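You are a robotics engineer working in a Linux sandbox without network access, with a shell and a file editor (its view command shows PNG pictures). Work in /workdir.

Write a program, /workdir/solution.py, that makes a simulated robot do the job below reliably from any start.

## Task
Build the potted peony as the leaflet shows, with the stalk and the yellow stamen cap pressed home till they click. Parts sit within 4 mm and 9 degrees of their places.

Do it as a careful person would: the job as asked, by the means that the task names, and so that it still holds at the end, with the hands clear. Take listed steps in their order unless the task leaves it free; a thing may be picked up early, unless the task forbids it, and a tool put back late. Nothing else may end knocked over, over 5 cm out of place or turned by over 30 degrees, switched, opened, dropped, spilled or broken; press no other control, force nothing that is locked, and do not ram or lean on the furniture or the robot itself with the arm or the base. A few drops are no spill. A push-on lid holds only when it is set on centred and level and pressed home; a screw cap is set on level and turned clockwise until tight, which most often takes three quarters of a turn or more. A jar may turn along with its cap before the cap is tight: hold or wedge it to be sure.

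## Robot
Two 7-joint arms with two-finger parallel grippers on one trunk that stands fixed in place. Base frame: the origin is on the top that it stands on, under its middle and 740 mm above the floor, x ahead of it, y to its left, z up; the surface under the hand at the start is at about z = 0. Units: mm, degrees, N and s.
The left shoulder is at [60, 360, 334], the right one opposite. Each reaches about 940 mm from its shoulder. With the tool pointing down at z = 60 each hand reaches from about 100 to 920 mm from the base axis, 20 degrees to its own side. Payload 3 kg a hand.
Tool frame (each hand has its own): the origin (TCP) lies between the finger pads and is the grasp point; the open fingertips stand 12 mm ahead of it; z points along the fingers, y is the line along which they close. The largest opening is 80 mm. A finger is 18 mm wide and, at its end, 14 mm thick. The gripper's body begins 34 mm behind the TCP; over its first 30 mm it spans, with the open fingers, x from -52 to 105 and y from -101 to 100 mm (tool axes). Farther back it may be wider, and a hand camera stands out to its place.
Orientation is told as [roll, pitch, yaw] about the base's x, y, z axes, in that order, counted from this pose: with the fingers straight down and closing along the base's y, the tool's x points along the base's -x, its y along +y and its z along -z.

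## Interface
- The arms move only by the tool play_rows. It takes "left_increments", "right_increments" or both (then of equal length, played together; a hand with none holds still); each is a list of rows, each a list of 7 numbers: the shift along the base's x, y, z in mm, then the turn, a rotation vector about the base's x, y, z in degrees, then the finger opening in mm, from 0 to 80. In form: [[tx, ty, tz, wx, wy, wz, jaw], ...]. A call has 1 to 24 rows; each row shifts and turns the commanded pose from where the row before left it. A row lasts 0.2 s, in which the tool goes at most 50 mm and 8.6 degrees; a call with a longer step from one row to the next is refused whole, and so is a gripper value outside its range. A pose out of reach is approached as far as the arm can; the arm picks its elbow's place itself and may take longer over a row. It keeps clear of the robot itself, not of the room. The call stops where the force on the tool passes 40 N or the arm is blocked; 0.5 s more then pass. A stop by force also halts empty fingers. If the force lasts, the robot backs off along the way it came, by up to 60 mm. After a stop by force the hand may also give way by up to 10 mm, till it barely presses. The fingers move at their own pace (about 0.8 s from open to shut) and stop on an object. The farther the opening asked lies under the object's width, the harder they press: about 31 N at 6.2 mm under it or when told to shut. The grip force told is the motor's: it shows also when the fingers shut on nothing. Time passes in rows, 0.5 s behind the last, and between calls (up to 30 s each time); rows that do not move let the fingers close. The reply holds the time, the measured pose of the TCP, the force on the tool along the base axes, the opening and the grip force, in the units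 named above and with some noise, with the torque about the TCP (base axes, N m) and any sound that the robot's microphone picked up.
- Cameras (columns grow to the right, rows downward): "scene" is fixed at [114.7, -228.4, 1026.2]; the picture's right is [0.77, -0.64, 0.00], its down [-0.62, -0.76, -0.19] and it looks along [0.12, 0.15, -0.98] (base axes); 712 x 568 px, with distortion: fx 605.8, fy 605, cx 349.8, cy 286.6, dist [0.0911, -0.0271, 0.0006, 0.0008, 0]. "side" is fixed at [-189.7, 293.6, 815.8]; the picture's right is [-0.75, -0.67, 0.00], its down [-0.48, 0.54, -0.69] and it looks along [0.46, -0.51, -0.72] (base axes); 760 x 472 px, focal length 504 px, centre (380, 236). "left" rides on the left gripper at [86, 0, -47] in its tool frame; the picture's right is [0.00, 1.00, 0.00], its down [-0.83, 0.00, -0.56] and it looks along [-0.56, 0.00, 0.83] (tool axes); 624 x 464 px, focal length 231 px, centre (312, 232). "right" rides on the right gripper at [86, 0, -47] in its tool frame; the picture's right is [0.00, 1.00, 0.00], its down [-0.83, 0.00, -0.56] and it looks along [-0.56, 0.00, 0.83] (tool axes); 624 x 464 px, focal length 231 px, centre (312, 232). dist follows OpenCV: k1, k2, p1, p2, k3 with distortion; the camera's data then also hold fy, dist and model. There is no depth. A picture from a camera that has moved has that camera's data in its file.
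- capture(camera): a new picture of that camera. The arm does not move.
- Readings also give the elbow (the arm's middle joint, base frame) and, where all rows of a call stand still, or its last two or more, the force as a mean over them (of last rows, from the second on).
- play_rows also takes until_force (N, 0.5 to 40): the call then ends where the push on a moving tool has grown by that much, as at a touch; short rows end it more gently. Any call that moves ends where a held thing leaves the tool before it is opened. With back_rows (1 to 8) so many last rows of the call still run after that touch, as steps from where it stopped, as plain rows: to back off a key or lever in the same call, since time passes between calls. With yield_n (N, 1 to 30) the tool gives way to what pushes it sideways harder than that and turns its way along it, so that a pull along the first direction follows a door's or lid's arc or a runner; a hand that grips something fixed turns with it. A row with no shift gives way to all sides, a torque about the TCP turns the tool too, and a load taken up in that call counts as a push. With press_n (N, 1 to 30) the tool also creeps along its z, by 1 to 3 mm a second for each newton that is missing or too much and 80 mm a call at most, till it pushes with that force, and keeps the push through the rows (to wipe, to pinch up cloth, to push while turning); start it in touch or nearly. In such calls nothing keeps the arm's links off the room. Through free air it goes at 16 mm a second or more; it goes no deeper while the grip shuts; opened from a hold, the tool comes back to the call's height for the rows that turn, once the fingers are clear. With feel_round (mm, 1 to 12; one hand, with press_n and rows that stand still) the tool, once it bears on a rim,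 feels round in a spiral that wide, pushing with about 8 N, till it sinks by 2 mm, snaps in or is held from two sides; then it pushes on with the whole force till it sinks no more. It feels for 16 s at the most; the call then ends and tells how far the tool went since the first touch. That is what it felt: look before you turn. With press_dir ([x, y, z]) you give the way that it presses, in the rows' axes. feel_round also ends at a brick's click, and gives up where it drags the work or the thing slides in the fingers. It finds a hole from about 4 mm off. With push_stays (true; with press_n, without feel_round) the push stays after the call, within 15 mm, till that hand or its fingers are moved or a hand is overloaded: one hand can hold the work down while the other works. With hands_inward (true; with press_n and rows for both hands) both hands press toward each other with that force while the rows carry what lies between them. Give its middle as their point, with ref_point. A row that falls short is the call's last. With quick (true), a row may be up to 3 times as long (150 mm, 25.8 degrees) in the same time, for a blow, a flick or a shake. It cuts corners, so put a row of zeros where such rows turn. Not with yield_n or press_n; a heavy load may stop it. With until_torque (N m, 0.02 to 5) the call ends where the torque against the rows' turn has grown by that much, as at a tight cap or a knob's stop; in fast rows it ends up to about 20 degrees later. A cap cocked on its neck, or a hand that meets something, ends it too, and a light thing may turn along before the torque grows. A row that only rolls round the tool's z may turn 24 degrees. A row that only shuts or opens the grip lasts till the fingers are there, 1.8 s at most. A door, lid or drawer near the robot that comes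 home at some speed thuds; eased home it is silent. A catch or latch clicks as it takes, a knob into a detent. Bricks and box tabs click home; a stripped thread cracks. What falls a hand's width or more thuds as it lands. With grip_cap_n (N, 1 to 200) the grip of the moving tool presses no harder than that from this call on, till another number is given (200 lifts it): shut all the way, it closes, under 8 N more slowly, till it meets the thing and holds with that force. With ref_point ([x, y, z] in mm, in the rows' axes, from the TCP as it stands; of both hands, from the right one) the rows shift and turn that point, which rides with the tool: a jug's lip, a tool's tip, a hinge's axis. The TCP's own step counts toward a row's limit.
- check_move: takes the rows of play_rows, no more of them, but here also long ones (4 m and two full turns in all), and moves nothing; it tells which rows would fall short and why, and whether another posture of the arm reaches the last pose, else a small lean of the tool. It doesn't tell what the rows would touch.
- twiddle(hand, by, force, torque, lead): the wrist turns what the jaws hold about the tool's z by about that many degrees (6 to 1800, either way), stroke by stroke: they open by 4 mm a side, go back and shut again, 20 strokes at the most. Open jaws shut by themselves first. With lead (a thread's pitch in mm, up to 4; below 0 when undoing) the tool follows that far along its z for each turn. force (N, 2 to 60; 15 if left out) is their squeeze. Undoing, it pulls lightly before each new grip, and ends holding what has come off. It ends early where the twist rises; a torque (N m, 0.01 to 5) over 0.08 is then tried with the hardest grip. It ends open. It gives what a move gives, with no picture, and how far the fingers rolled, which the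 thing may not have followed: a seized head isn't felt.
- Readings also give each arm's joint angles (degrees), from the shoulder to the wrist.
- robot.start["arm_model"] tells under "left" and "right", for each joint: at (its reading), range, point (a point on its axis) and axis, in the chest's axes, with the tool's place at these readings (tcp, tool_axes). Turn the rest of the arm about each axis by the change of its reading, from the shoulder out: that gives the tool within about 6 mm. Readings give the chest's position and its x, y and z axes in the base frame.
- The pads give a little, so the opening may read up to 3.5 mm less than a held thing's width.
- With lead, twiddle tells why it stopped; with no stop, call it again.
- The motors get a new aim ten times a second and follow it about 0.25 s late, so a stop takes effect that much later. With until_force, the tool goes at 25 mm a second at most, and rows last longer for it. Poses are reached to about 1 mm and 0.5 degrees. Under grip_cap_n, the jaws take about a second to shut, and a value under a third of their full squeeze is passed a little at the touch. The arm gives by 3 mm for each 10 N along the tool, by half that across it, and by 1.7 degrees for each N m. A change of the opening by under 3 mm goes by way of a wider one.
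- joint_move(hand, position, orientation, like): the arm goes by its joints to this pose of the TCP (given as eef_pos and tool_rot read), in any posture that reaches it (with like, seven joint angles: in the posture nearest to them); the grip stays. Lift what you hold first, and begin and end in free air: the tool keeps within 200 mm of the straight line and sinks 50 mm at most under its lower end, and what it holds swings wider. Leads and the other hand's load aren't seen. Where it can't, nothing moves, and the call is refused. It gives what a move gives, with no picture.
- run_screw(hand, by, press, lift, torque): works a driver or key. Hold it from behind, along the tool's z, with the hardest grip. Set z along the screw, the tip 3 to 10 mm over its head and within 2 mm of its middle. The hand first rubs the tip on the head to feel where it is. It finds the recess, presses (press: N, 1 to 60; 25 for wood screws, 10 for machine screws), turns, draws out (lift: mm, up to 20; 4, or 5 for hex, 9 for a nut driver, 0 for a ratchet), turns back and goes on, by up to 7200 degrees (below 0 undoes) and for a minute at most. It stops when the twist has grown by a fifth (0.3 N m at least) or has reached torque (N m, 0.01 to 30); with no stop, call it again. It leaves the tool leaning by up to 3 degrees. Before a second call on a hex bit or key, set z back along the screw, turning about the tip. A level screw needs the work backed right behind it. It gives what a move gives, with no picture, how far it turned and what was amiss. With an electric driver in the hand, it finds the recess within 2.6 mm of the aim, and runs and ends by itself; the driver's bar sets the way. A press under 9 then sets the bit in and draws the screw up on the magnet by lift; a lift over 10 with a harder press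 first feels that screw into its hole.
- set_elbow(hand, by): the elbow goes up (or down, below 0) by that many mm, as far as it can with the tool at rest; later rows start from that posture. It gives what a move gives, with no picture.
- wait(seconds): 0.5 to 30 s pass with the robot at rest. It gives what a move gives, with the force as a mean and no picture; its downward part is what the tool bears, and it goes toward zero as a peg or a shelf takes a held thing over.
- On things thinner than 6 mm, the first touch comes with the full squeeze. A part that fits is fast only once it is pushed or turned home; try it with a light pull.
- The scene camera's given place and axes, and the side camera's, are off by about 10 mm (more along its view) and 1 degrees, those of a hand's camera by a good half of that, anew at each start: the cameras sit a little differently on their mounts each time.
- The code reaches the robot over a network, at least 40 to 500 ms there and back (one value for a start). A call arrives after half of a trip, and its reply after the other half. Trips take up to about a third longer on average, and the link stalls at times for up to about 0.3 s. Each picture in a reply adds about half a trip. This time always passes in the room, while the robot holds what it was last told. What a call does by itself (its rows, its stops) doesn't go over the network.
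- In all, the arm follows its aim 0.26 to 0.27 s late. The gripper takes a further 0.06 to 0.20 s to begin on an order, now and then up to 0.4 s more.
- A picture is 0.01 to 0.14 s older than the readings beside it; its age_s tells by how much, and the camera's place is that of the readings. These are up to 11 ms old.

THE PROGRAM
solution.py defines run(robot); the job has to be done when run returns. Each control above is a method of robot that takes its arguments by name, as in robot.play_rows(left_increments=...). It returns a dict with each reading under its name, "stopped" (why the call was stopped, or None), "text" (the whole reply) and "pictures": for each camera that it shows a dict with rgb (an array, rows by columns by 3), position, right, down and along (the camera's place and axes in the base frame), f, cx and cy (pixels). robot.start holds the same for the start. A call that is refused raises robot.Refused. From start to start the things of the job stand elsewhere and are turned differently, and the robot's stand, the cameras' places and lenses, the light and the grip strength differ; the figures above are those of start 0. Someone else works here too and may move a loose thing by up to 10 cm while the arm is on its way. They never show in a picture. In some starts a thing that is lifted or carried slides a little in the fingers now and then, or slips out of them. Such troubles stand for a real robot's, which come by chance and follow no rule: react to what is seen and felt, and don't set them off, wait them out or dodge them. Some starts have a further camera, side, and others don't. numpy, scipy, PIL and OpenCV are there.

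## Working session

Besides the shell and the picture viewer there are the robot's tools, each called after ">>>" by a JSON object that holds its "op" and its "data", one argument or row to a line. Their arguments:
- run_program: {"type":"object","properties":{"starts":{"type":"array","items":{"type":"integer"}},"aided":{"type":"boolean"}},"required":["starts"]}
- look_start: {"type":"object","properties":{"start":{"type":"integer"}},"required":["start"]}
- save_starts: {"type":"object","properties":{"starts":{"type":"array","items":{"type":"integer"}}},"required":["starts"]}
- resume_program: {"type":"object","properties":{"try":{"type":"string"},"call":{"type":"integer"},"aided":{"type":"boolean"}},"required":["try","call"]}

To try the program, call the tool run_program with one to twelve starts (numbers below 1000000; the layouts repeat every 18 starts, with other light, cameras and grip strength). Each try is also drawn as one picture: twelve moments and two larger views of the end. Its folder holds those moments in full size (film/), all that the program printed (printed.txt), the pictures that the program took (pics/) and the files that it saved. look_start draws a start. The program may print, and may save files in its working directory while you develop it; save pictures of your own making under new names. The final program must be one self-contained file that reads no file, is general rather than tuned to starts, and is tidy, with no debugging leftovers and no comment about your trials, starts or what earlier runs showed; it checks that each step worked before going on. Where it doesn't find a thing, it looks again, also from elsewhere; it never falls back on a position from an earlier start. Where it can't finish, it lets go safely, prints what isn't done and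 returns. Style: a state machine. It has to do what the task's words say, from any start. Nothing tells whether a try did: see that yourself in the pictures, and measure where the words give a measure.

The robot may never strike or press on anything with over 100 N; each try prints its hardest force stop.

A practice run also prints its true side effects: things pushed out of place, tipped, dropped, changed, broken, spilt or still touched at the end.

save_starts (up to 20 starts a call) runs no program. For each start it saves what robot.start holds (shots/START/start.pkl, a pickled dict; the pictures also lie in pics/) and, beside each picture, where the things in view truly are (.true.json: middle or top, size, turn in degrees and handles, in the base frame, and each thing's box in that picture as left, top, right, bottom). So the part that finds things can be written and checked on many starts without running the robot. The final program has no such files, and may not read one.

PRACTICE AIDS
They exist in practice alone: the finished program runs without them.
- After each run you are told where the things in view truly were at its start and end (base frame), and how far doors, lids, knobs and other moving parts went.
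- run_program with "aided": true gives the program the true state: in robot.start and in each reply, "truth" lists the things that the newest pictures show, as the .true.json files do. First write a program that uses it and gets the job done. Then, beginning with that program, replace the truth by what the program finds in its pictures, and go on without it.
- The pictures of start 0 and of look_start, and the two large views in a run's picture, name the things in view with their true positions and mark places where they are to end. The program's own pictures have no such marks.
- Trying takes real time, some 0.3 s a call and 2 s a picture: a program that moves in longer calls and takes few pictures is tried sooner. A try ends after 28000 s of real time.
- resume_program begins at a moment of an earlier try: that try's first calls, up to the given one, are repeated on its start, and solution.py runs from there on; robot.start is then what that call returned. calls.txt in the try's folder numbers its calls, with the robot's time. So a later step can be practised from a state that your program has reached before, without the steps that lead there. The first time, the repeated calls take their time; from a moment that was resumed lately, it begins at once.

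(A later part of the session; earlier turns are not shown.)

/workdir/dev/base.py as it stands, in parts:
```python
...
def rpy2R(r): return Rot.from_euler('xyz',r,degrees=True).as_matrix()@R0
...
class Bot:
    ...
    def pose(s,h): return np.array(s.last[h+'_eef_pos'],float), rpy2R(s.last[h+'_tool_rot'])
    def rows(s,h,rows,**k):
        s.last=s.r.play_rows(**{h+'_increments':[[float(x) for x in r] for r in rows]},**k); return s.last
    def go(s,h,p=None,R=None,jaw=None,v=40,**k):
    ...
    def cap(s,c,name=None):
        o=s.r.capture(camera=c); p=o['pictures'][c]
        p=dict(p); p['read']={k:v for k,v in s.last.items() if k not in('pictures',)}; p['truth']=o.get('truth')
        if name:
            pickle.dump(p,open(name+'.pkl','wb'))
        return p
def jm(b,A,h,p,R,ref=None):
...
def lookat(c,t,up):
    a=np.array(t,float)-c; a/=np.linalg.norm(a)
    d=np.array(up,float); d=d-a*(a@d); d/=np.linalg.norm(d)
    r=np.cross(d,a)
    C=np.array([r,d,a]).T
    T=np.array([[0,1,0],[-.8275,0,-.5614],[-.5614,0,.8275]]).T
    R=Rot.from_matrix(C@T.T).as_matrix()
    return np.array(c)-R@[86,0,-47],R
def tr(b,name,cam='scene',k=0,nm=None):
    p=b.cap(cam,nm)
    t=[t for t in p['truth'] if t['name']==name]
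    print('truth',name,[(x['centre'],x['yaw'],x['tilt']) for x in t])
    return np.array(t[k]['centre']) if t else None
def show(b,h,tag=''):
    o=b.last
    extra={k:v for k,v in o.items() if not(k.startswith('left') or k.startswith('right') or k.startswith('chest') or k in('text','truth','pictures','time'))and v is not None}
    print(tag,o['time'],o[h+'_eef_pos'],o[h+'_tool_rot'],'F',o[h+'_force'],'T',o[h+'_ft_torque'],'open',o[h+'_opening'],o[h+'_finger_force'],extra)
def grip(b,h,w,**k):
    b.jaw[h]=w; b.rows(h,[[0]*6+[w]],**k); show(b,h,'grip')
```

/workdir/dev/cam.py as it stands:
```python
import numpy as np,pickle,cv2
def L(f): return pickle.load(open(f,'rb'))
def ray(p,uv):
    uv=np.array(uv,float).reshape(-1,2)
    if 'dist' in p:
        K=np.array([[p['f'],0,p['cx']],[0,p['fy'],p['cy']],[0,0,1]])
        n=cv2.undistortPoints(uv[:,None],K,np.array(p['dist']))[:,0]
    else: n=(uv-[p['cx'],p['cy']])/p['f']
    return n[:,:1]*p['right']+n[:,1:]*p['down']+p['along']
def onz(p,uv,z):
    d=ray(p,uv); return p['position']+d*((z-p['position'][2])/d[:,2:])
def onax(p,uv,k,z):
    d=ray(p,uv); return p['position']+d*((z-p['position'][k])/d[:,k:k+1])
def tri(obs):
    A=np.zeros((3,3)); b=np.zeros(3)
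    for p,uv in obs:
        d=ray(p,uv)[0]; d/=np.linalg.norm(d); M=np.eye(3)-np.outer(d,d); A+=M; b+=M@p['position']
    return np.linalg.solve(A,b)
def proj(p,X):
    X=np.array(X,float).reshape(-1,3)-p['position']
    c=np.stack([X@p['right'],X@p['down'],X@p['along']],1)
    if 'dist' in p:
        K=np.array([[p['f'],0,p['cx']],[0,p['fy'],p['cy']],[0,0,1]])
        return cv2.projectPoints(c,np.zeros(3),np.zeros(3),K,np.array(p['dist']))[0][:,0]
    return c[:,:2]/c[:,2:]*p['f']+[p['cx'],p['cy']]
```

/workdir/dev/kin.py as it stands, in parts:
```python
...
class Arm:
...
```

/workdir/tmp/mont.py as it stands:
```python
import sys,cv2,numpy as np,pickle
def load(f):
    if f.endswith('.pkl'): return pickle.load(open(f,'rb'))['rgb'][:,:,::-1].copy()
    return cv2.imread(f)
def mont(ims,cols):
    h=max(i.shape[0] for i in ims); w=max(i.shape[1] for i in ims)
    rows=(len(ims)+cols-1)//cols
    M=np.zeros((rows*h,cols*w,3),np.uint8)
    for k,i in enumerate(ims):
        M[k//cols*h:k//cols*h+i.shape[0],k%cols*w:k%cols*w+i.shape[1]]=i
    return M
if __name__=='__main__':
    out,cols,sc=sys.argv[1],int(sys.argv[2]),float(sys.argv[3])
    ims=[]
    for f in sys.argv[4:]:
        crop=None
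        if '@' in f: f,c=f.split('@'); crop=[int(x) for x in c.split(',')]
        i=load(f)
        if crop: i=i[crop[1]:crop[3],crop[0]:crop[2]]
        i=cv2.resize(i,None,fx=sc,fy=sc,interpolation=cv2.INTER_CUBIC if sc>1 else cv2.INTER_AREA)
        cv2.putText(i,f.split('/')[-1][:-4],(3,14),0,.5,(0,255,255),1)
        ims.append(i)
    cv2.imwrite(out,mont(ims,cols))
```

```bash
cd /workdir; R=$(ls -d runs/* | tail -1); cat $R/printed.txt | cut -c1-220; python3 tmp/mont.py tmp/a.png 3 1 $R/s*.pkl
```

```text
jm left [ 15.  -5.   5. 118.   0.  66.  20.] -> [ -72.   35.   78.  148. -141.  -27.   57.] err [ 0.7 -2.5 -1.9  1.   5.6 -1.4 -5.9] [ 0.4 -0.2  0.2] 4.0 None
jm right [  6. -22.   5. 141.   2.  62.  10.] -> [  9. -17.   5. 142.   2.  55.  13.] err [-2.3  0.   2.3 -0.1  0.7  0.1 -0.6] [-0.2  0.  -0.3] 1.0 None
grip 7.4 [484.8, -252.3, 205.2] [0.0, 0.0, 0.0] F [-0.2, 0.2, 0.5] T [0.03, 0.01, 0.0] open 7.5 22.2 {}
lifted 9.3 [483.2, -251.6, 320.0] [0.0, 0.1, 0.0] F [-0.5, -0.4, -0.1] T [0.0, 0.01, 0.0] open 7.4 21.9 {}
truth flower stalk [([342.0, 1.0, 208.0], -90.0, 1)]
foot [338.59   1.66 106.8 ]
down 13.5 [352.0, -1.7, 272.6] [0.0, 0.1, 0.0] F [0.4, 0.4, -0.3] T [0.05, -0.04, 0.0] open 7.4 22.4 {}
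down 14.5 [351.9, -1.4, 271.3] [0.0, 0.1, 0.0] F [0.4, -0.1, 0.2] T [0.01, 0.03, 0.02] open 7.4 22.2 {}
down 15.4 [351.9, -1.3, 268.7] [0.0, 0.1, 0.0] F [0.1, 0.2, 0.4] T [-0.01, -0.01, 0.04] open 7.4 22.1 {}
down 16.4 [352.2, -1.3, 266.5] [0.0, 0.3, 0.0] F [-1.1, -0.7, -0.5] T [0.03, 0.07, 0.02] open 7.4 22.3 {}
down 17.4 [351.7, -1.3, 264.6] [0.0, 0.3, 0.0] F [0.0, 0.5, -0.4] T [0.1, 0.13, 0.02] open 7.4 22.3 {}
down 18.4 [351.4, -1.6, 262.8] [0.0, 0.2, 0.0] F [-1.0, 0.1, 0.3] T [0.02, 0.07, 0.04] open 7.4 21.1 {}
down 19.3 [351.5, -1.5, 261.5] [0.0, 0.1, 0.0] F [-0.5, 0.2, -1.0] T [0.01, 0.05, 0.0] open 7.4 21.8 {}
down 20.3 [351.3, -1.4, 259.0] [0.0, 0.1, 0.0] F [-0.6, 0.4, 0.2] T [0.02, 0.04, 0.02] open 7.4 22.0 {}
down 21.3 [351.5, -1.5, 256.8] [0.0, 0.1, 0.0] F [0.5, -0.2, 0.2] T [0.04, 0.01, -0.01] open 7.4 22.3 {}
down 22.2 [351.3, -2.1, 254.5] [0.1, 0.1, 0.0] F [1.0, 0.0, -0.1] T [0.07, 0.03, -0.01] open 7.4 22.1 {}
down 23.2 [351.3, -2.0, 252.1] [0.1, 0.1, 0.0] F [0.1, 0.1, 0.1] T [0.07, 0.04, -0.01] open 7.4 21.7 {}
down 24.2 [351.2, -1.9, 250.6] [0.0, 0.1, 0.0] F [-0.2, 0.1, 0.0] T [0.03, 0.0, -0.03] open 7.4 22.4 {}
down 25.1 [351.3, -1.9, 249.1] [0.0, 0.1, 0.0] F [-0.2, 0.8, 0.2] T [0.05, -0.01, 0.0] open 7.4 22.5 {}
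down 26.1 [351.2, -1.7, 246.7] [0.0, 0.1, 0.0] F [1.0, -0.6, -0.5] T [0.01, 0.01, -0.02] open 7.4 22.3 {}
down 27.1 [351.7, -1.8, 244.6] [0.0, 0.2, 0.0] F [-0.2, 0.0, -0.2] T [0.05, 0.07, -0.02] open 7.4 21.9 {}
down 28.0 [351.8, -1.7, 243.0] [0.0, 0.2, 0.0] F [-0.8, 0.2, -0.7] T [0.06, 0.05, 0.0] open 7.4 22.0 {}
down 29.0 [351.3, -1.5, 241.2] [0.0, 0.1, 0.0] F [-1.3, 0.8, 0.4] T [0.05, 0.01, 0.0] open 7.4 21.6 {'heard': 'snap'}
down 30.0 [351.4, -1.1, 241.2] [0.0, 0.1, 0.0] F [-1.7, -0.3, 5.3] T [0.0, 0.04, -0.03] open 7.4 22.3 {}
down 30.9 [351.7, -1.3, 241.2] [0.1, 0.0, 0.0] F [-2.4, 1.0, 9.4] T [0.01, 0.08, 0.01] open 7.4 21.8 {}
down 31.9 [352.2, -1.0, 241.1] [0.2, 0.0, 0.0] F [-2.3, -0.6, 14.3] T [0.03, 0.07, 0.01] open 7.4 21.8 {}
down 32.9 [352.0, -0.8, 241.0] [0.2, -0.2, 0.0] F [-1.9, -1.7, 17.7] T [-0.01, 0.06, 0.02] open 7.4 22.3 {}
down 33.9 [352.3, -0.5, 240.0] [0.3, -0.3, 0.0] F [-2.0, -2.5, 20.8] T [0.0, 0.03, -0.01] open 7.5 22.2 {}
down 34.8 [352.5, 0.3, 237.3] [0.2, -0.3, 0.0] F [-2.5, -0.4, 17.8] T [-0.05, 0.0, 0.01] open 7.5 22.0 {}
down 35.8 [352.2, -0.0, 235.5] [0.2, -0.2, 0.0] F [-2.8, -0.9, 19.2] T [-0.01, 0.05, -0.01] open 7.5 21.9 {}
down 36.8 [351.8, -0.2, 233.3] [0.2, -0.2, 0.0] F [-3.5, -0.1, 18.5] T [-0.04, 0.06, 0.01] open 7.6 22.4 {}
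down 37.7 [351.8, -0.1, 231.2] [0.2, -0.2, 0.0] F [-3.9, 0.3, 17.7] T [-0.06, 0.03, 0.01] open 7.5 21.8 {}
down 38.7 [352.1, 0.1, 229.9] [0.2, -0.2, 0.0] F [-4.0, 0.7, 19.6] T [0.0, 0.04, 0.0] open 7.5 22.1 {}
down 39.7 [352.9, 0.1, 226.4] [0.2, -0.1, 0.0] F [-2.6, -0.7, 16.9] T [-0.05, 0.04, 0.04] open 7.5 22.3 {}
down 40.6 [352.8, 0.2, 226.3] [0.3, -0.2, 0.0] F [-4.4, 0.7, 18.9] T [-0.04, 0.12, 0.02] open 7.4 22.1 {}
down 41.6 [352.4, -0.1, 223.6] [0.3, -0.1, 0.0] F [-3.1, 0.2, 17.3] T [0.01, 0.04, 0.04] open 7.4 21.9 {}
time: 41.6
left_eef_pos: [345.5, 139.2, 227.3]
left_tool_rot: [-0.1, -50.9, -89.8]
left_force: [0.4, -0.2, -0.4]
left_ft_torque: [0.0, 0.01, -0.04]
left_opening: 80.1
left_finger_force: 0.0
left_joint angles: [-71.3, 32.6, 75.9, 148.4, -135.4, -28.2, 51.1]
left_elbow: [194.7, 509.9, 589.6]
right_eef_pos: [352.4, -0.1, 223.6]
right_tool_rot: [0.3, -0.1, 0.0]
right_force: [-3.1, 0.2, 17.3]
right_ft_torque: [0.01, 0.04, 0.04]
right_opening: 7.4
right_finger_force: 21.9
right_joint angles: [22.0, -5.9, 29.0, 142.5, 4.4, 42.5, 47.6]
right_elbow: [80.7, -308.7, 654.6]
right joints allow a turn about the tool's z of: [70.0, -260.0]
chest position: [0.0, -0.1, 334.0]
chest axes: [[1.0, 0.0, 0.0002], [0.0, 1.0, 0.0], [-0.0002, 0.0, 1.0]]
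truth flower stalk [([347.0, 0.0, 149.0], -90.0, 1)]
up 42.7 [352.2, -1.0, 223.5] [0.3, -0.1, 0.0] F [-2.2, 1.4, 6.8] T [0.1, 0.02, 0.0] open 7.2 21.9 {}
grip 44.3 [352.1, -0.8, 223.4] [0.3, -0.1, 0.0] F [0.4, -0.4, -1.0] T [0.01, -0.01, 0.02] open 40.4 0.0 {}
truth flower stalk [([346.0, 0.0, 149.0], -90.0, 0)]
truth weighted pot [([346.0, 0.0, 41.0], -90.0, 0)]
```

View /workdir/tmp/a.png

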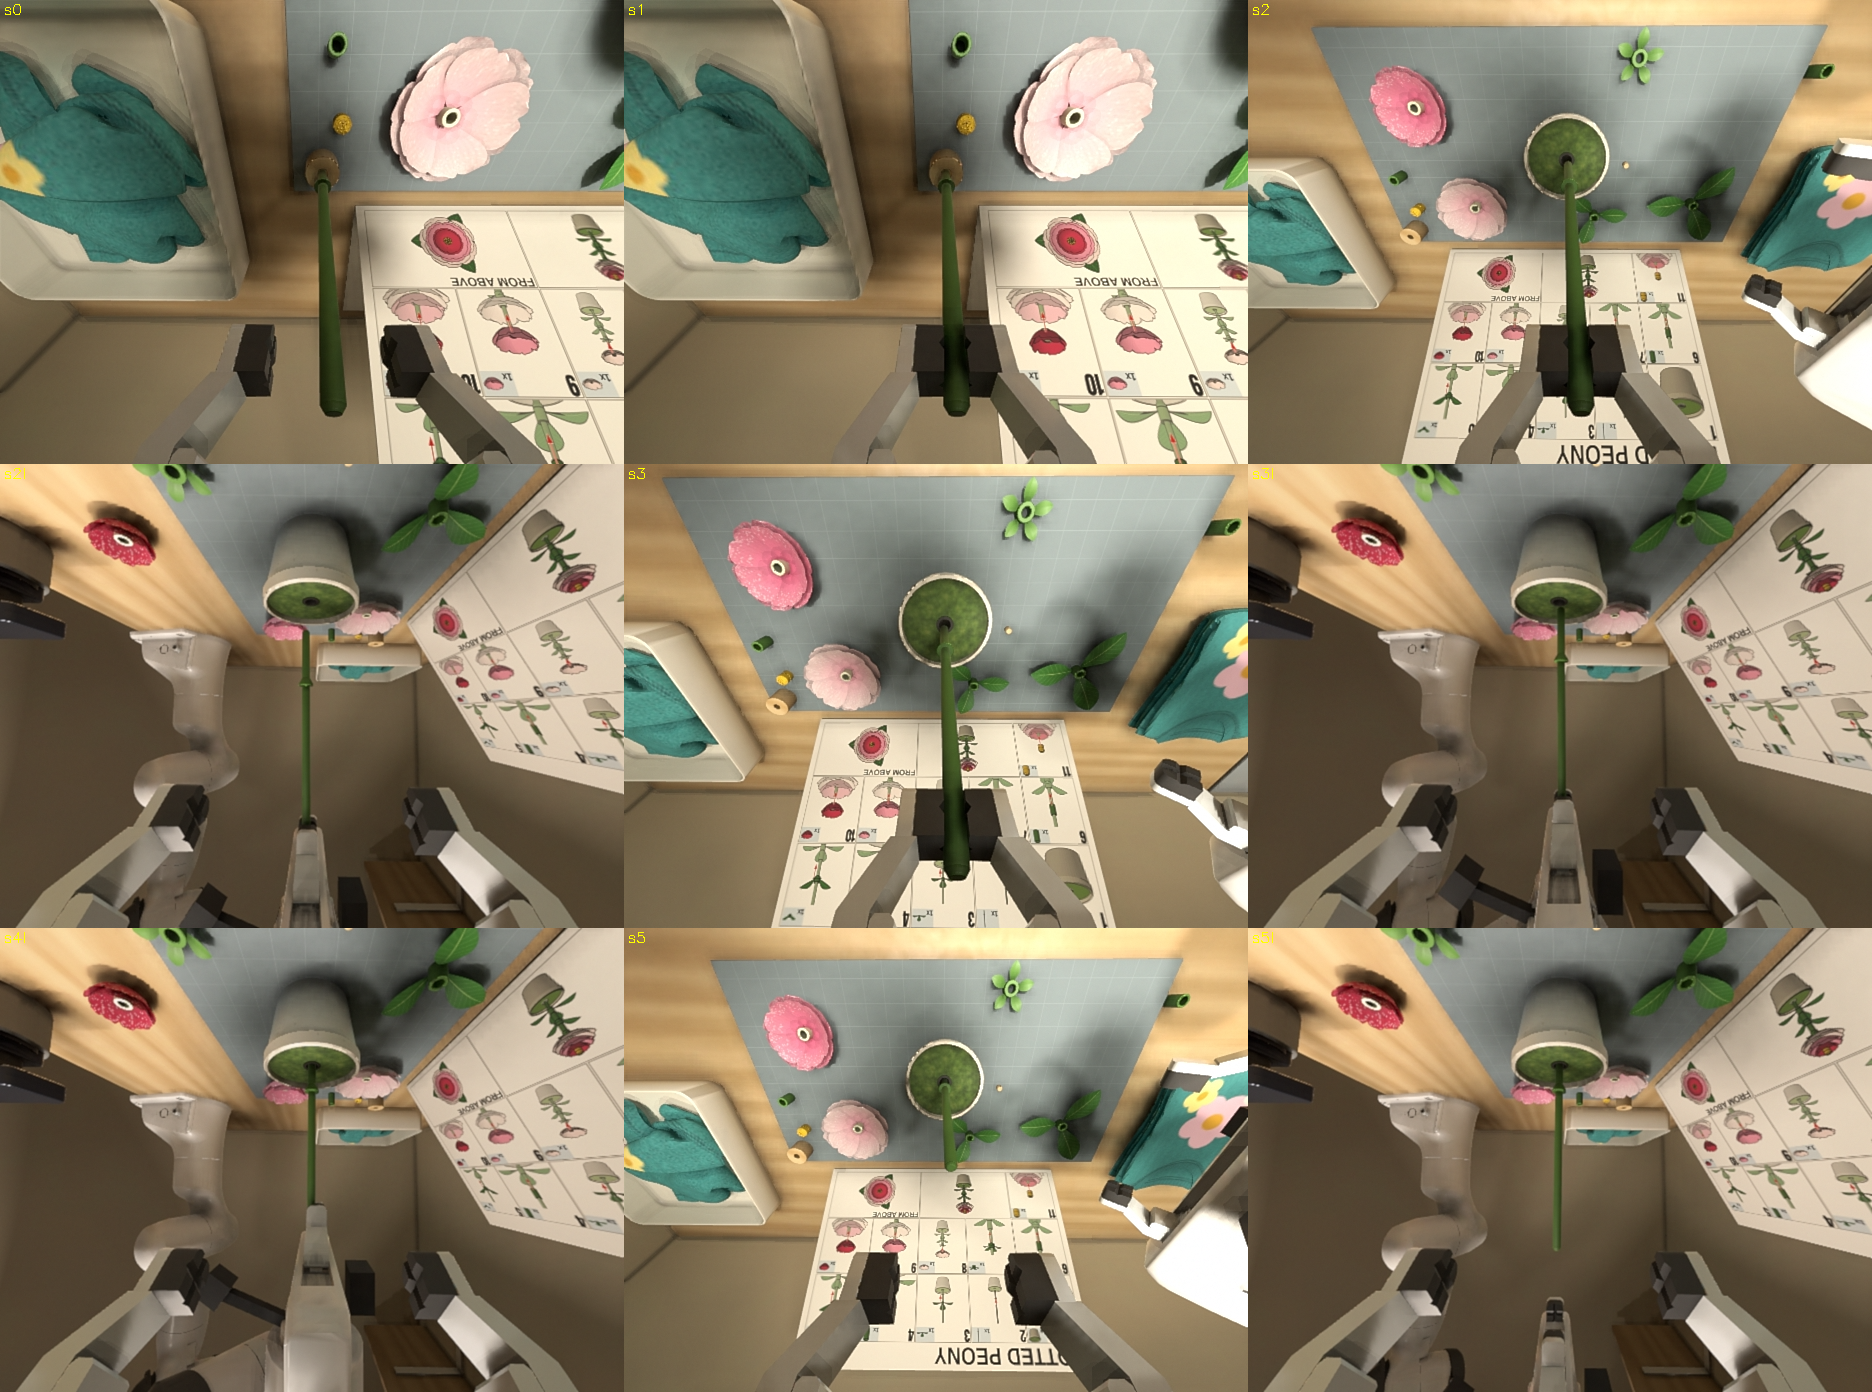

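```bash
cd /workdir; python3 - <<'E'
s=open('dev/base.py').read()
s=s.replace("p=dict(p); p['read']={k:v for k,v in s.last.items() if k not in('pictures',)}; p['truth']=o.get('truth')","p=dict(p); p['read']={k:v for k,v in s.last.items() if k not in('pictures',)}; p['truth']=o.get('truth'); p['own']={k:v for k,v in o.items() if k not in('pictures','truth')}")
open('dev/base.py','w').write(s)
E
cat > dev/x5.py <<'E'
def fine(b,h,p,R=None):
    for i in range(3):
        if np.linalg.norm(b.pose(h)[0]-p)<0.35: break
        b.go(h,p,R)
def run(robot):
    b=Bot(robot); A={h:Arm(h,robot.start) for h in('left','right')}
    b.jaw['right']=80
    b.go('right',[400,-250,400]); b.go('left',[345,260,330])
    park={'left':[400,400,380],'right':[400,-350,380]}
    for h,sg in(('left',1),('right',-1)):
        for i,(c,t,up) in enumerate([([400,100,380],[480,30,0],[1,0,0]),([330,100,330],[560,30,80],[0,0,1]),([420,200,350],[470,30,0],[.5,-1,0]),([430,20,370],[480,30,0],[.7,1,0]),([480,100,390],[450,30,0],[1,0,0]),([420,120,360],[520,30,0],[1,-.4,0])]):
            m=np.array([1,sg,1])
            jm(b,A,h,*lookat(np.array(c)*m,np.array(t)*m,np.array(up)*m)); b.rows(h,[[0]*6+[80]]); b.cap(h,f'cal_{h}_{i}')
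        jm(b,A,h,park[h],rpy2R([0,0,0]))
    tip=np.array([345.7,0,254])
    def do(h,name,p,yaw,top,op,depth,rel,tag):
        o='left' if h=='right' else 'right'; sg=1 if h=='left' else -1
        R=rpy2R([0,0,yaw])
        b.jaw[h]=op
        jm(b,A,h,[p[0],p[1],330],R)
        b.go(h,[p[0],p[1],top+60]); b.rows(h,[[0]*6+[op]]); b.cap(h,tag+'_0')
        b.go(h,[p[0],p[1],top+16]); fine(b,h,[p[0],p[1],top+16]); b.cap(h,tag+'_1')
        b.rows(h,[[0,0,-1,0,0,0,op]]*depth,until_force=2); show(b,h,tag+' down')
        if b.last['stopped']: b.rows(h,[[0,0,2,0,0,0,op]]); show(b,h,'back')
        zg=b.pose(h)[0][2]
        b.cap(h,tag+'_2')
        grip(b,h,0); b.cap(h,tag+'_3')
        b.go(h,[p[0],p[1],330],v=25); show(b,h,'lifted')
        jm(b,A,h,[330,sg*110,330],rpy2R([0,0,0])); b.cap(h,tag+'_4')
        jm(b,A,o,*lookat([330,-sg*75,290],[330,sg*110,305],[0,0,1])) if False else None
        jm(b,A,o,*lookat([440,-sg*65,312],[330,sg*110,312],[0,0,1]))
        c=tr(b,name,o,nm=tag+'_5',k=0); show(b,h,'held')
        jm(b,A,o,*lookat([345,-sg*260,260],[345,0,230],[0,0,1]))
        t=tr(b,'flower stalk',o); 
        z0=tip[2]+zg-(p[2])+6
        b.go(h,[t[0],t[1],z0+10]); fine(b,h,[t[0],t[1],z0]); b.cap(h,tag+'_6')
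        b.rows(h,[[0,0,-2,0,0,0,0]]*rel,until_force=4); show(b,h,tag+' thread')
        b.cap(h,tag+'_7'); b.cap(o,tag+'_8')
        grip(b,h,op); b.rows(h,[[0]*6+[op]]*2); show(b,h,'rel')
        b.go(h,[t[0],t[1],330]); tr(b,name,o,nm=tag+'_9')
        b.go(o,b.pose(o)[0]+[0,-sg*60,80])
        jm(b,A,o,park[o],rpy2R([0,0,0])); jm(b,A,h,park[h],rpy2R([0,0,0]))
    do('left','large leaf spray',[431,180,8],0,28,24,16,16,'ll')
E
cat dev/base.py dev/kin.py dev/x5.py > solution.py; python3 - <<'E'
import json
for s in (17,):
    for t in json.load(open(f'/workdir/shots/{s}/pics/000_scene.true.json'))['things']: print(t)
E
```

```text
{'name': 'weighted pot', 'centre': [345.0, 0.0, 41.0], 'size': [96.0, 91.0, 66.0], 'yaw': -90.0, 'tilt': 0, 'foot_top_z': [8.0, 74.0], 'box': [325, 307, 392, 378]}
{'name': 'large leaf spray', 'centre': [431.0, 180.0, 18.0], 'size': [110.0, 125.0, 20.0], 'yaw': -90.0, 'tilt': 0, 'foot_top_z': [8.0, 28.0], 'box': [204, 259, 281, 330]}
{'name': 'stem sleeve', 'centre': [261.0, 289.0, 13.0], 'size': [14.0, 14.0, 25.0], 'yaw': 170.0, 'tilt': 0, 'foot_top_z': [0.0, 25.0], 'box': [148, 392, 162, 406]}
{'name': 'small leaf spray', 'centre': [462.0, 43.0, 18.0], 'size': [80.0, 90.0, 19.0], 'yaw': -19.0, 'tilt': 0, 'foot_top_z': [8.0, 27.0], 'box': [299, 261, 354, 309]}
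{'name': 'stem sleeve', 'centre': [386.0, -241.0, 21.0], 'size': [14.0, 14.0, 25.0], 'yaw': 6.0, 'tilt': 0, 'foot_top_z': [8.0, 33.0], 'box': [515, 329, 528, 344]}
{'name': 'calyx', 'centre': [248.0, 78.0, 15.0], 'size': [49.0, 50.0, 14.0], 'yaw': -113.0, 'tilt': 0, 'foot_top_z': [8.0, 22.0], 'box': [280, 397, 315, 431]}
{'name': 'large petal ring', 'centre': [435.0, -140.0, 24.0], 'size': [104.0, 106.0, 32.0], 'yaw': -90.0, 'tilt': 0, 'foot_top_z': [8.0, 41.0], 'box': [419, 270, 490, 332]}
{'name': 'medium petal ring', 'centre': [298.0, -185.0, 24.0], 'size': [82.0, 84.0, 33.0], 'yaw': -170.0, 'tilt': 0, 'foot_top_z': [8.0, 41.0], 'box': [457, 359, 518, 416]}
{'name': 'small petal ring', 'centre': [155.0, 8.0, 14.0], 'size': [54.0, 56.0, 27.0], 'yaw': -29.0, 'tilt': 0, 'foot_top_z': [0.0, 27.0], 'box': [324, 462, 367, 503]}
{'name': 'flower stalk', 'centre': [482.0, -251.0, 113.0], 'size': [14.0, 14.0, 210.0], 'yaw': -90.0, 'tilt': 1, 'foot_top_z': [8.0, 218.0], 'box': [523, 204, 560, 279]}
{'name': 'stamen cap', 'centre': [440.0, -233.0, 18.0], 'size': [16.0, 16.0, 20.0], 'yaw': -87.0, 'tilt': 0, 'foot_top_z': [8.0, 28.0], 'box': [507, 298, 519, 312]}
{'name': 'leaflet', 'centre': [625.0, 0.0, 133.0], 'size': [420.0, 193.0, 265.0], 'yaw': -90.0, 'tilt': 0, 'foot_top_z': [0.0, 265.0], 'box': [222, 56, 524, 259]}
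{'name': 'teal t-shirt', 'centre': [493.0, -472.0, 26.0], 'corners': [[413.0, -413.0, 14.0], [486.0, -587.0, 24.0], [598.0, -543.0, 19.0], [575.0, -395.0, 6.0]], 'top_z': 74.0, 'box': [597, 222, 715, 349]}
{'name': 'shirt basket', 'centre': [495.0, -480.0, 30.0], 'size': [270.0, 270.0, 60.0], 'yaw': -90.0, 'tilt': 0, 'foot_top_z': [0.0, 60.0], 'box': [575, 191, 715, 367]}
{'name': 'folded teal t-shirt', 'centre': [450.0, 415.0, 31.0], 'size': [189.0, 229.0, 21.0], 'yaw': -89.0, 'tilt': 0, 'foot_top_z': [21.0, 42.0], 'box': [22, 216, 164, 343]}
{'name': 'peony board', 'centre': [365.0, 0.0, 18.0], 'size': [560.0, 290.0, 36.0], 'yaw': -90.0, 'tilt': 0, 'foot_top_z': [0.0, 36.0], 'box': [157, 254, 556, 452]}
```

```bash
cd /workdir; python3 - <<'E'
s=open('dev/x5.py').read()
i=s.index("    tip=np.array")
open('dev/x5a.py','w').write(s[:i]+'''
    for h,nm,p in (('left','ll',[431,197,20]),('left','sl',[455,55,20]),('left','ca',[248,78,20]),('right','lr',[435,-140,30]),('right','mr',[298,-185,30]),('right','cp',[440,-225,20])):
        for i,(dx,dy) in enumerate(((-60,0),(0,50),(50,-40))):
            c=np.array(p)+[dx,dy,0]; c[2]=375
            jm(b,A,h,*lookat(c,p,[1,0,0])); b.rows(h,[[0]*6+[80]]); b.cap(h,f'v_{nm}_{i}')
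        if nm in('ca','cp'): jm(b,A,h,park[h],rpy2R([0,0,0]))
''')
E
cat dev/base.py dev/kin.py dev/x5a.py > solution.py
```

```text
(no output)
```

>>> {"op": "resume_program", "data": {
  "try": "005_start17",
  "call": 49,
  "aided": true
}}

```text
start 17: the program ran to its end; ended at 141 s after 96 calls; force stops 0; side effects: none; picture: runs/006_start17/film.png
truly, at the start (base frame, mm): weighted pot middle [345.0, 0.0, 41.0], turned -90.0 degrees; large leaf spray middle [431.0, 180.0, 18.0], turned -90.0 degrees; stem sleeve middle [261.0, 289.0, 13.0], turned 170.0 degrees; small leaf spray middle [462.0, 43.0, 18.0], turned -19.0 degrees; stem sleeve middle [386.0, -241.0, 21.0], turned 6.0 degrees; calyx middle [248.0, 78.0, 15.0], turned -113.0 degrees; large petal ring middle [435.0, -140.0, 24.0], turned -90.0 degrees; medium petal ring middle [298.0, -185.0, 24.0], turned -170.0 degrees; small petal ring middle [155.0, 8.0, 14.0], turned -29.0 degrees; flower stalk middle [482.0, -251.0, 113.0], turned -90.0 degrees; stamen cap middle [440.0, -233.0, 18.0], turned -87.0 degrees; leaflet middle [625.0, 0.0, 133.0], turned -90.0 degrees; teal t-shirt middle [493.0, -472.0, 26.0]; shirt basket middle [495.0, -480.0, 30.0], turned -90.0 degrees; folded teal t-shirt middle [450.0, 415.0, 31.0], turned -89.0 degrees; peony board middle [365.0, 0.0, 18.0], turned -90.0 degrees
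truly, at the end (base frame, mm): weighted pot middle [345.0, 0.0, 41.0], turned -90.0 degrees; large leaf spray middle [431.0, 180.0, 18.0], turned -90.0 degrees; stem sleeve middle [261.0, 289.0, 13.0], turned 170.0 degrees; small leaf spray middle [462.0, 43.0, 18.0], turned -19.0 degrees; stem sleeve middle [386.0, -241.0, 21.0], turned 6.0 degrees; calyx middle [248.0, 78.0, 15.0], turned -113.0 degrees; large petal ring middle [435.0, -140.0, 24.0], turned -90.0 degrees; medium petal ring middle [298.0, -185.0, 24.0], turned -170.0 degrees; small petal ring middle [155.0, 8.0, 14.0], turned -29.0 degrees; flower stalk middle [345.0, 0.0, 149.0], turned -90.0 degrees; stamen cap middle [440.0, -233.0, 18.0], turned -87.0 degrees; folded teal t-shirt middle [450.0, 415.0, 31.0], turned -89.0 degrees; folded teal t-shirt middle [460.0, 419.0, 10.0], turned -91.0 degrees; teal t-shirt middle [493.0, -472.0, 26.0]; shirt basket middle [495.0, -480.0, 30.0], turned -90.0 degrees
5.6  0.3  5.8 -0.1 -0.6  0.1  0.4] [0.3 0.2 0.1] 1.4 None
jm left [ 16.   6.  17. 115.  12.  81.  29.] -> [ 12.  14.  13. 106.  17.  89.  18.] err [-0.6  0.1  0.7 -0.  -0.3  0.   0.1] [-0.2  0.3 -0.3] 1.1 None
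jm left [ 11.  14.  14. 106.  17.  89.  18.] -> [ 21.  36.  11.  74.  11. 109.  35.] err [ 0.  -0.1 -0.1  0.1  0.2 -0.2  0. ] [ 0.1 -0.3 -0.1] 1.7 None
jm left [ 21.  36.  11.  74.  11. 109.  35.] -> [ 34. -25.  13. 148.  23.  77.  35.] err [-1.4 -0.1  1.5 -0.1  0.4  0.2 -0.4] [-0.3 -0.5 -0. ] 2.9 None
jm left [ 32. -25.  14. 148.  23.  77.  35.] -> [ 33. -19.  -0. 145.  24.  81.  21.] err [-0.8  0.3  0.8 -0.2  0.3  0.3 -0.4] [ 0.3 -0.1  0. ] 1.2 None
jm left [ 32. -19.   1. 145.  24.  81.  21.] -> [ 30.   2.   9. 123.  21.  92.  35.] err [ 4.6 -0.  -4.5  0.1  0.2 -0.2 -0.1] [-0.5 -0.7 -0.6] 1.5 None
jm left [ 34.   2.   4. 124.  21.  92.  35.] -> [ -5. -39.  -1. 148.  -1.  71.  -6.] err [ 0.3 -0.  -0.2  0.  -0.2 -0.1  0.1] [-0.2  0.1  0.3] 2.3 None
jm right [  2. -40.  -0. 148.  -0.  72.   2.] -> [ 25.  -4.   1. 127.  11.  80.  22.] err [-0.7  0.1  0.8 -0.1 -0.1  0.   0.1] [ 0.   0.5 -0.7] 1.7 None
jm right [ 25.  -4.   1. 127.  11.  80.  22.] -> [ 23.  14.   5. 105.   8.  95.  29.] err [ 2.2 -0.  -2.4 -0.   0.2  0.1 -0.5] [-0.2  0.2  0.4] 1.5 None
jm right [ 26.  14.   2. 105.   8.  95.  28.] -> [ 13.  18.   3. 101.  15. 100.  11.] err [ 2.9  0.1 -3.3 -0.1  0.7  0.4 -0.7] [-0.5  0.   0.5] 1.3 None
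jm right [ 16.  18.  -1. 101.  16. 101.  10.] -> [ 19. -30.   9. 151.  15.  81.  21.] err [-0.7 -0.   0.7 -0.   0.3  0.2 -0.1] [-0.2  0.3  0.1] 2.3 None
jm right [ 19. -30.  10. 151.  16.  81.  21.] -> [ 16. -10.  14. 134.  12.  89.  28.] err [ 1.5  0.1 -1.4  0.1 -0.2 -0.1  0.2] [-0.3  0.1 -0.1] 1.5 None
jm right [ 18. -10.  12. 134.  12.  89.  28.] -> [ 13.  -5.   3. 132.  15.  94.   8.] err [-1.  -0.1  0.9  0.1  0.3  0.1 -0.1] [-0.4 -0.2  0.3] 1.4 None
jm right [ 12.  -5.   4. 132.  16.  94.   8.] -> [  8.  -8.   8. 131.   8.  81.  13.] err [ 3.1  0.  -3.1  0.1 -0.5 -0.2  0.5] [-0.1 -0.2 -0.4] 1.2 None
jm right [ 11.  -8.   5. 131.   7.  81.  14.] -> [ 14.   9.   7. 112.   4.  94.  22.] err [-0.2  0.1  0.3  0.  -0.   0.1 -0.1] [ 0.   0.2 -0.1] 1.4 None
jm right [ 13.   9.   7. 112.   4.  94.  22.] -> [  2.  16.   7. 104.   9. 101.   5.] err [-0.3  0.1  0.2 -0.1  0.1  0.1  0. ] [-0.2 -0.2 -0. ] 1.2 None
jm right [  2.  16.   7. 104.   9. 101.   5.] -> [  0. -40.   1. 148.   1.  72.   1.] err [-0.3 -0.1  0.2  0.1  0.2 -0.2 -0.3] [ 0.1 -0.4 -0.5] 2.4 None
```

```bash
cd /workdir; cat > dev/calib.py <<'E'
import numpy as np,cv2,itertools,glob,time
from scipy.spatial.transform import Rotation as Rot
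from scipy.optimize import least_squares
from cam import *
def axes(p):
    return Rot.from_matrix(np.array([p['right'],p['down'],p['along']]).T).as_matrix()
def feats(p):
    g=cv2.cvtColor(p['rgb'],cv2.COLOR_RGB2GRAY)
    m=np.full(g.shape,255,np.uint8)
    k,d=cv2.SIFT_create(1500,contrastThreshold=0.02,enable_precise_upscale=True).detectAndCompute(g,m)
    return np.array([x.pt for x in k]),d
def matches(ps,F):
    out=[]
    for i,j in itertools.combinations(range(len(ps)),2):
        m=cv2.BFMatcher().knnMatch(F[i][1],F[j][1],k=2)
        for a,b in m:
            if a.distance<0.7*b.distance and np.linalg.norm(F[i][0][a.queryIdx]-F[j][0][a.trainIdx])>4: out.append((i,j,a.queryIdx,a.trainIdx))
    return np.array(out)
def calibrate(ps,free=(),verbose=True):
    F=[feats(p) for p in ps]; M=matches(ps,F)
    C=np.array([p['position'] for p in ps]); R=np.array([axes(p) for p in ps])
    a=np.array([F[i][0][k] for i,j,k,l in M]); b=np.array([F[j][0][l] for i,j,k,l in M])
    f=ps[0]['f']; c=np.array([ps[0]['cx'],ps[0]['cy']])
    I,J=M[:,0],M[:,1]
    def res(x):
        Q=R@Rot.from_rotvec(x[3:6]/100).as_matrix(); P=C+R@x[:3]
        ff=f+(x[6] if len(x)>6 else 0); k1=x[7]/100 if len(x)>7 else 0
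        def n(u):
            v=(u-c+0.5)/ff; v=v*(1+k1*(v*v).sum(1,keepdims=True)); return np.c_[v,np.ones(len(u))]
        da=np.einsum('nij,nj->ni',Q[I],n(a)); db=np.einsum('nij,nj->ni',Q[J],n(b))
        t=P[J]-P[I]
        ea=np.einsum('nji,nj->ni',Q[I],np.cross(t,db)); eb=np.einsum('nji,nj->ni',Q[J],np.cross(t,da))
        return f*(np.cross(t,da)*db).sum(1)/np.sqrt((ea[:,:2]**2).sum(1)+(eb[:,:2]**2).sum(1))
    x=np.zeros(6+len(free))
    for s in (3,1,.3):
        r=least_squares(res,x,loss='cauchy',f_scale=s); x=r.x
    e=res(x); ok=np.abs(e)<1
    Jm=r.jac; sd=np.sqrt(np.diag(np.linalg.inv(Jm.T@Jm)))*e[ok].std()
    if verbose: print(len(e),ok.sum(),'rms %.2f'%e[ok].std(),'x',np.round(x,2),'sd',np.round(sd,2))
    return x
def fix(p,x):
    p=dict(p); R=axes(p); p['position']=p['position']+R@x[:3]; Q=R@Rot.from_rotvec(x[3:6]/100).as_matrix()
    p['right'],p['down'],p['along']=Q.T; p['cx']=p['cx']-.5; p['cy']=p['cy']-.5
    return p
if __name__=='__main__':
    np.set_printoptions(suppress=True,linewidth=200)
    from base import rpy2R
    R='runs/006_start17/'
    for h,vs in(('left',('ll','sl','ca')),('right',('lr','mr','cp'))):
        ps=[L(R+f'cal_{h}_{i}.pkl') for i in range(6)]; vs=[L(R+f'v_{n}_{i}.pkl') for n in vs for i in range(3)]
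        t=time.time(); calibrate(ps); print(time.time()-t)
        calibrate(vs); calibrate(ps+vs); calibrate(ps+vs,(1,2))
        for p in ps:
            o=p['own']
            if h+'_eef_pos' not in o: o=p['read']
            Rm=rpy2R(o[h+'_tool_rot']); print(list(p['own'])[:5],p['position']-o[h+'_eef_pos']-Rm@[85.5,0,-47], (Rm.T@axes(p))[:,2])
E
cd dev; python3 - <<'E'
import os; os.chdir('..')
import sys; sys.path.insert(0,'dev')
import runpy; runpy.run_path('dev/calib.py',run_name='__main__')
E
cd ..; python3 tmp/mont.py tmp/a.png 3 1 runs/006_start17/cal_*.pkl
```

```text
2243 1808 rms 0.30 x [ 2.99 -2.52  3.52 -0.11 -0.42 -1.18] sd [0.14 0.13 0.23 0.03 0.04 0.05]
1.7033510208129883
3074 1945 rms 0.30 x [ 2.56 -2.72  3.84  0.03 -0.33 -1.39] sd [0.27 0.23 0.17 0.03 0.04 0.02]
10138 7086 rms 0.30 x [ 2.48 -2.22  4.11 -0.03 -0.29 -1.33] sd [0.06 0.07 0.07 0.02 0.02 0.01]
10138 7088 rms 0.30 x [ 2.53 -2.28  3.62 -0.04 -0.3  -1.33  0.35 -0.05] sd [0.07 0.07 0.19 0.02 0.02 0.01 0.14 0.02]
['stopped', 'text', 'taken'] [-0.96239117 -0.25521971  0.40062532] [-0.56326413  0.00125196  0.82627595]
['stopped', 'text', 'taken'] [-1.03835179 -0.24776268  0.17777891] [-0.56312454  0.00069557  0.82637175]
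['stopped', 'text', 'taken'] [-0.68791536 -0.29084479  0.75965988] [-0.56073999  0.00127451  0.82799096]
['stopped', 'text', 'taken'] [-0.91347932 -0.64365458  0.43246672] [-0.5637     -0.00021234  0.82597958]
['stopped', 'text', 'taken'] [-0.9217747  -0.19701391  0.61098755] [-0.56221997  0.00237786  0.82698431]
['stopped', 'text', 'taken'] [-0.58041017 -0.41226287  0.48404208] [-0.56304059  0.00117995  0.8264284 ]
1894 1496 rms 0.29 x [-5.4  -0.41 11.1   0.18 -0.73 -0.29] sd [0.13 0.11 0.23 0.03 0.04 0.05]
1.3626270294189453
2937 2070 rms 0.30 x [-7.27  0.7  10.28  0.37 -0.63 -0.34] sd [0.28 0.24 0.17 0.04 0.05 0.02]
8454 5763 rms 0.31 x [-5.66 -0.16 10.46  0.25 -0.69 -0.3 ] sd [0.07 0.08 0.06 0.02 0.02 0.01]
8454 5771 rms 0.31 x [-5.66 -0.22  9.87  0.22 -0.69 -0.3   0.57  0.02] sd [0.08 0.08 0.21 0.02 0.02 0.01 0.16 0.03]
['stopped', 'text', 'taken'] [ 0.20711368 -0.7350897  -0.22179479] [-0.56281128  0.0016134   0.82658385]
['stopped', 'text', 'taken'] [-0.03182104 -0.68207676 -0.36125905] [-0.56389729  0.00093285  0.8258444 ]
['stopped', 'text', 'taken'] [ 0.50955395 -0.93489321 -0.19587772] [-0.56459877 -0.00013025  0.8253655 ]
['stopped', 'text', 'taken'] [ 0.42255642 -0.57089025 -0.25169687] [-0.56137354  0.00237715  0.82755912]
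['stopped', 'text', 'taken'] [ 0.34018998 -0.87198026 -0.06519186] [-0.56300265  0.00172941  0.82645328]
['stopped', 'text', 'taken'] [ 0.01318805 -0.33395551 -0.14797062] [-0.56416219  0.00018227  0.82566397]
```

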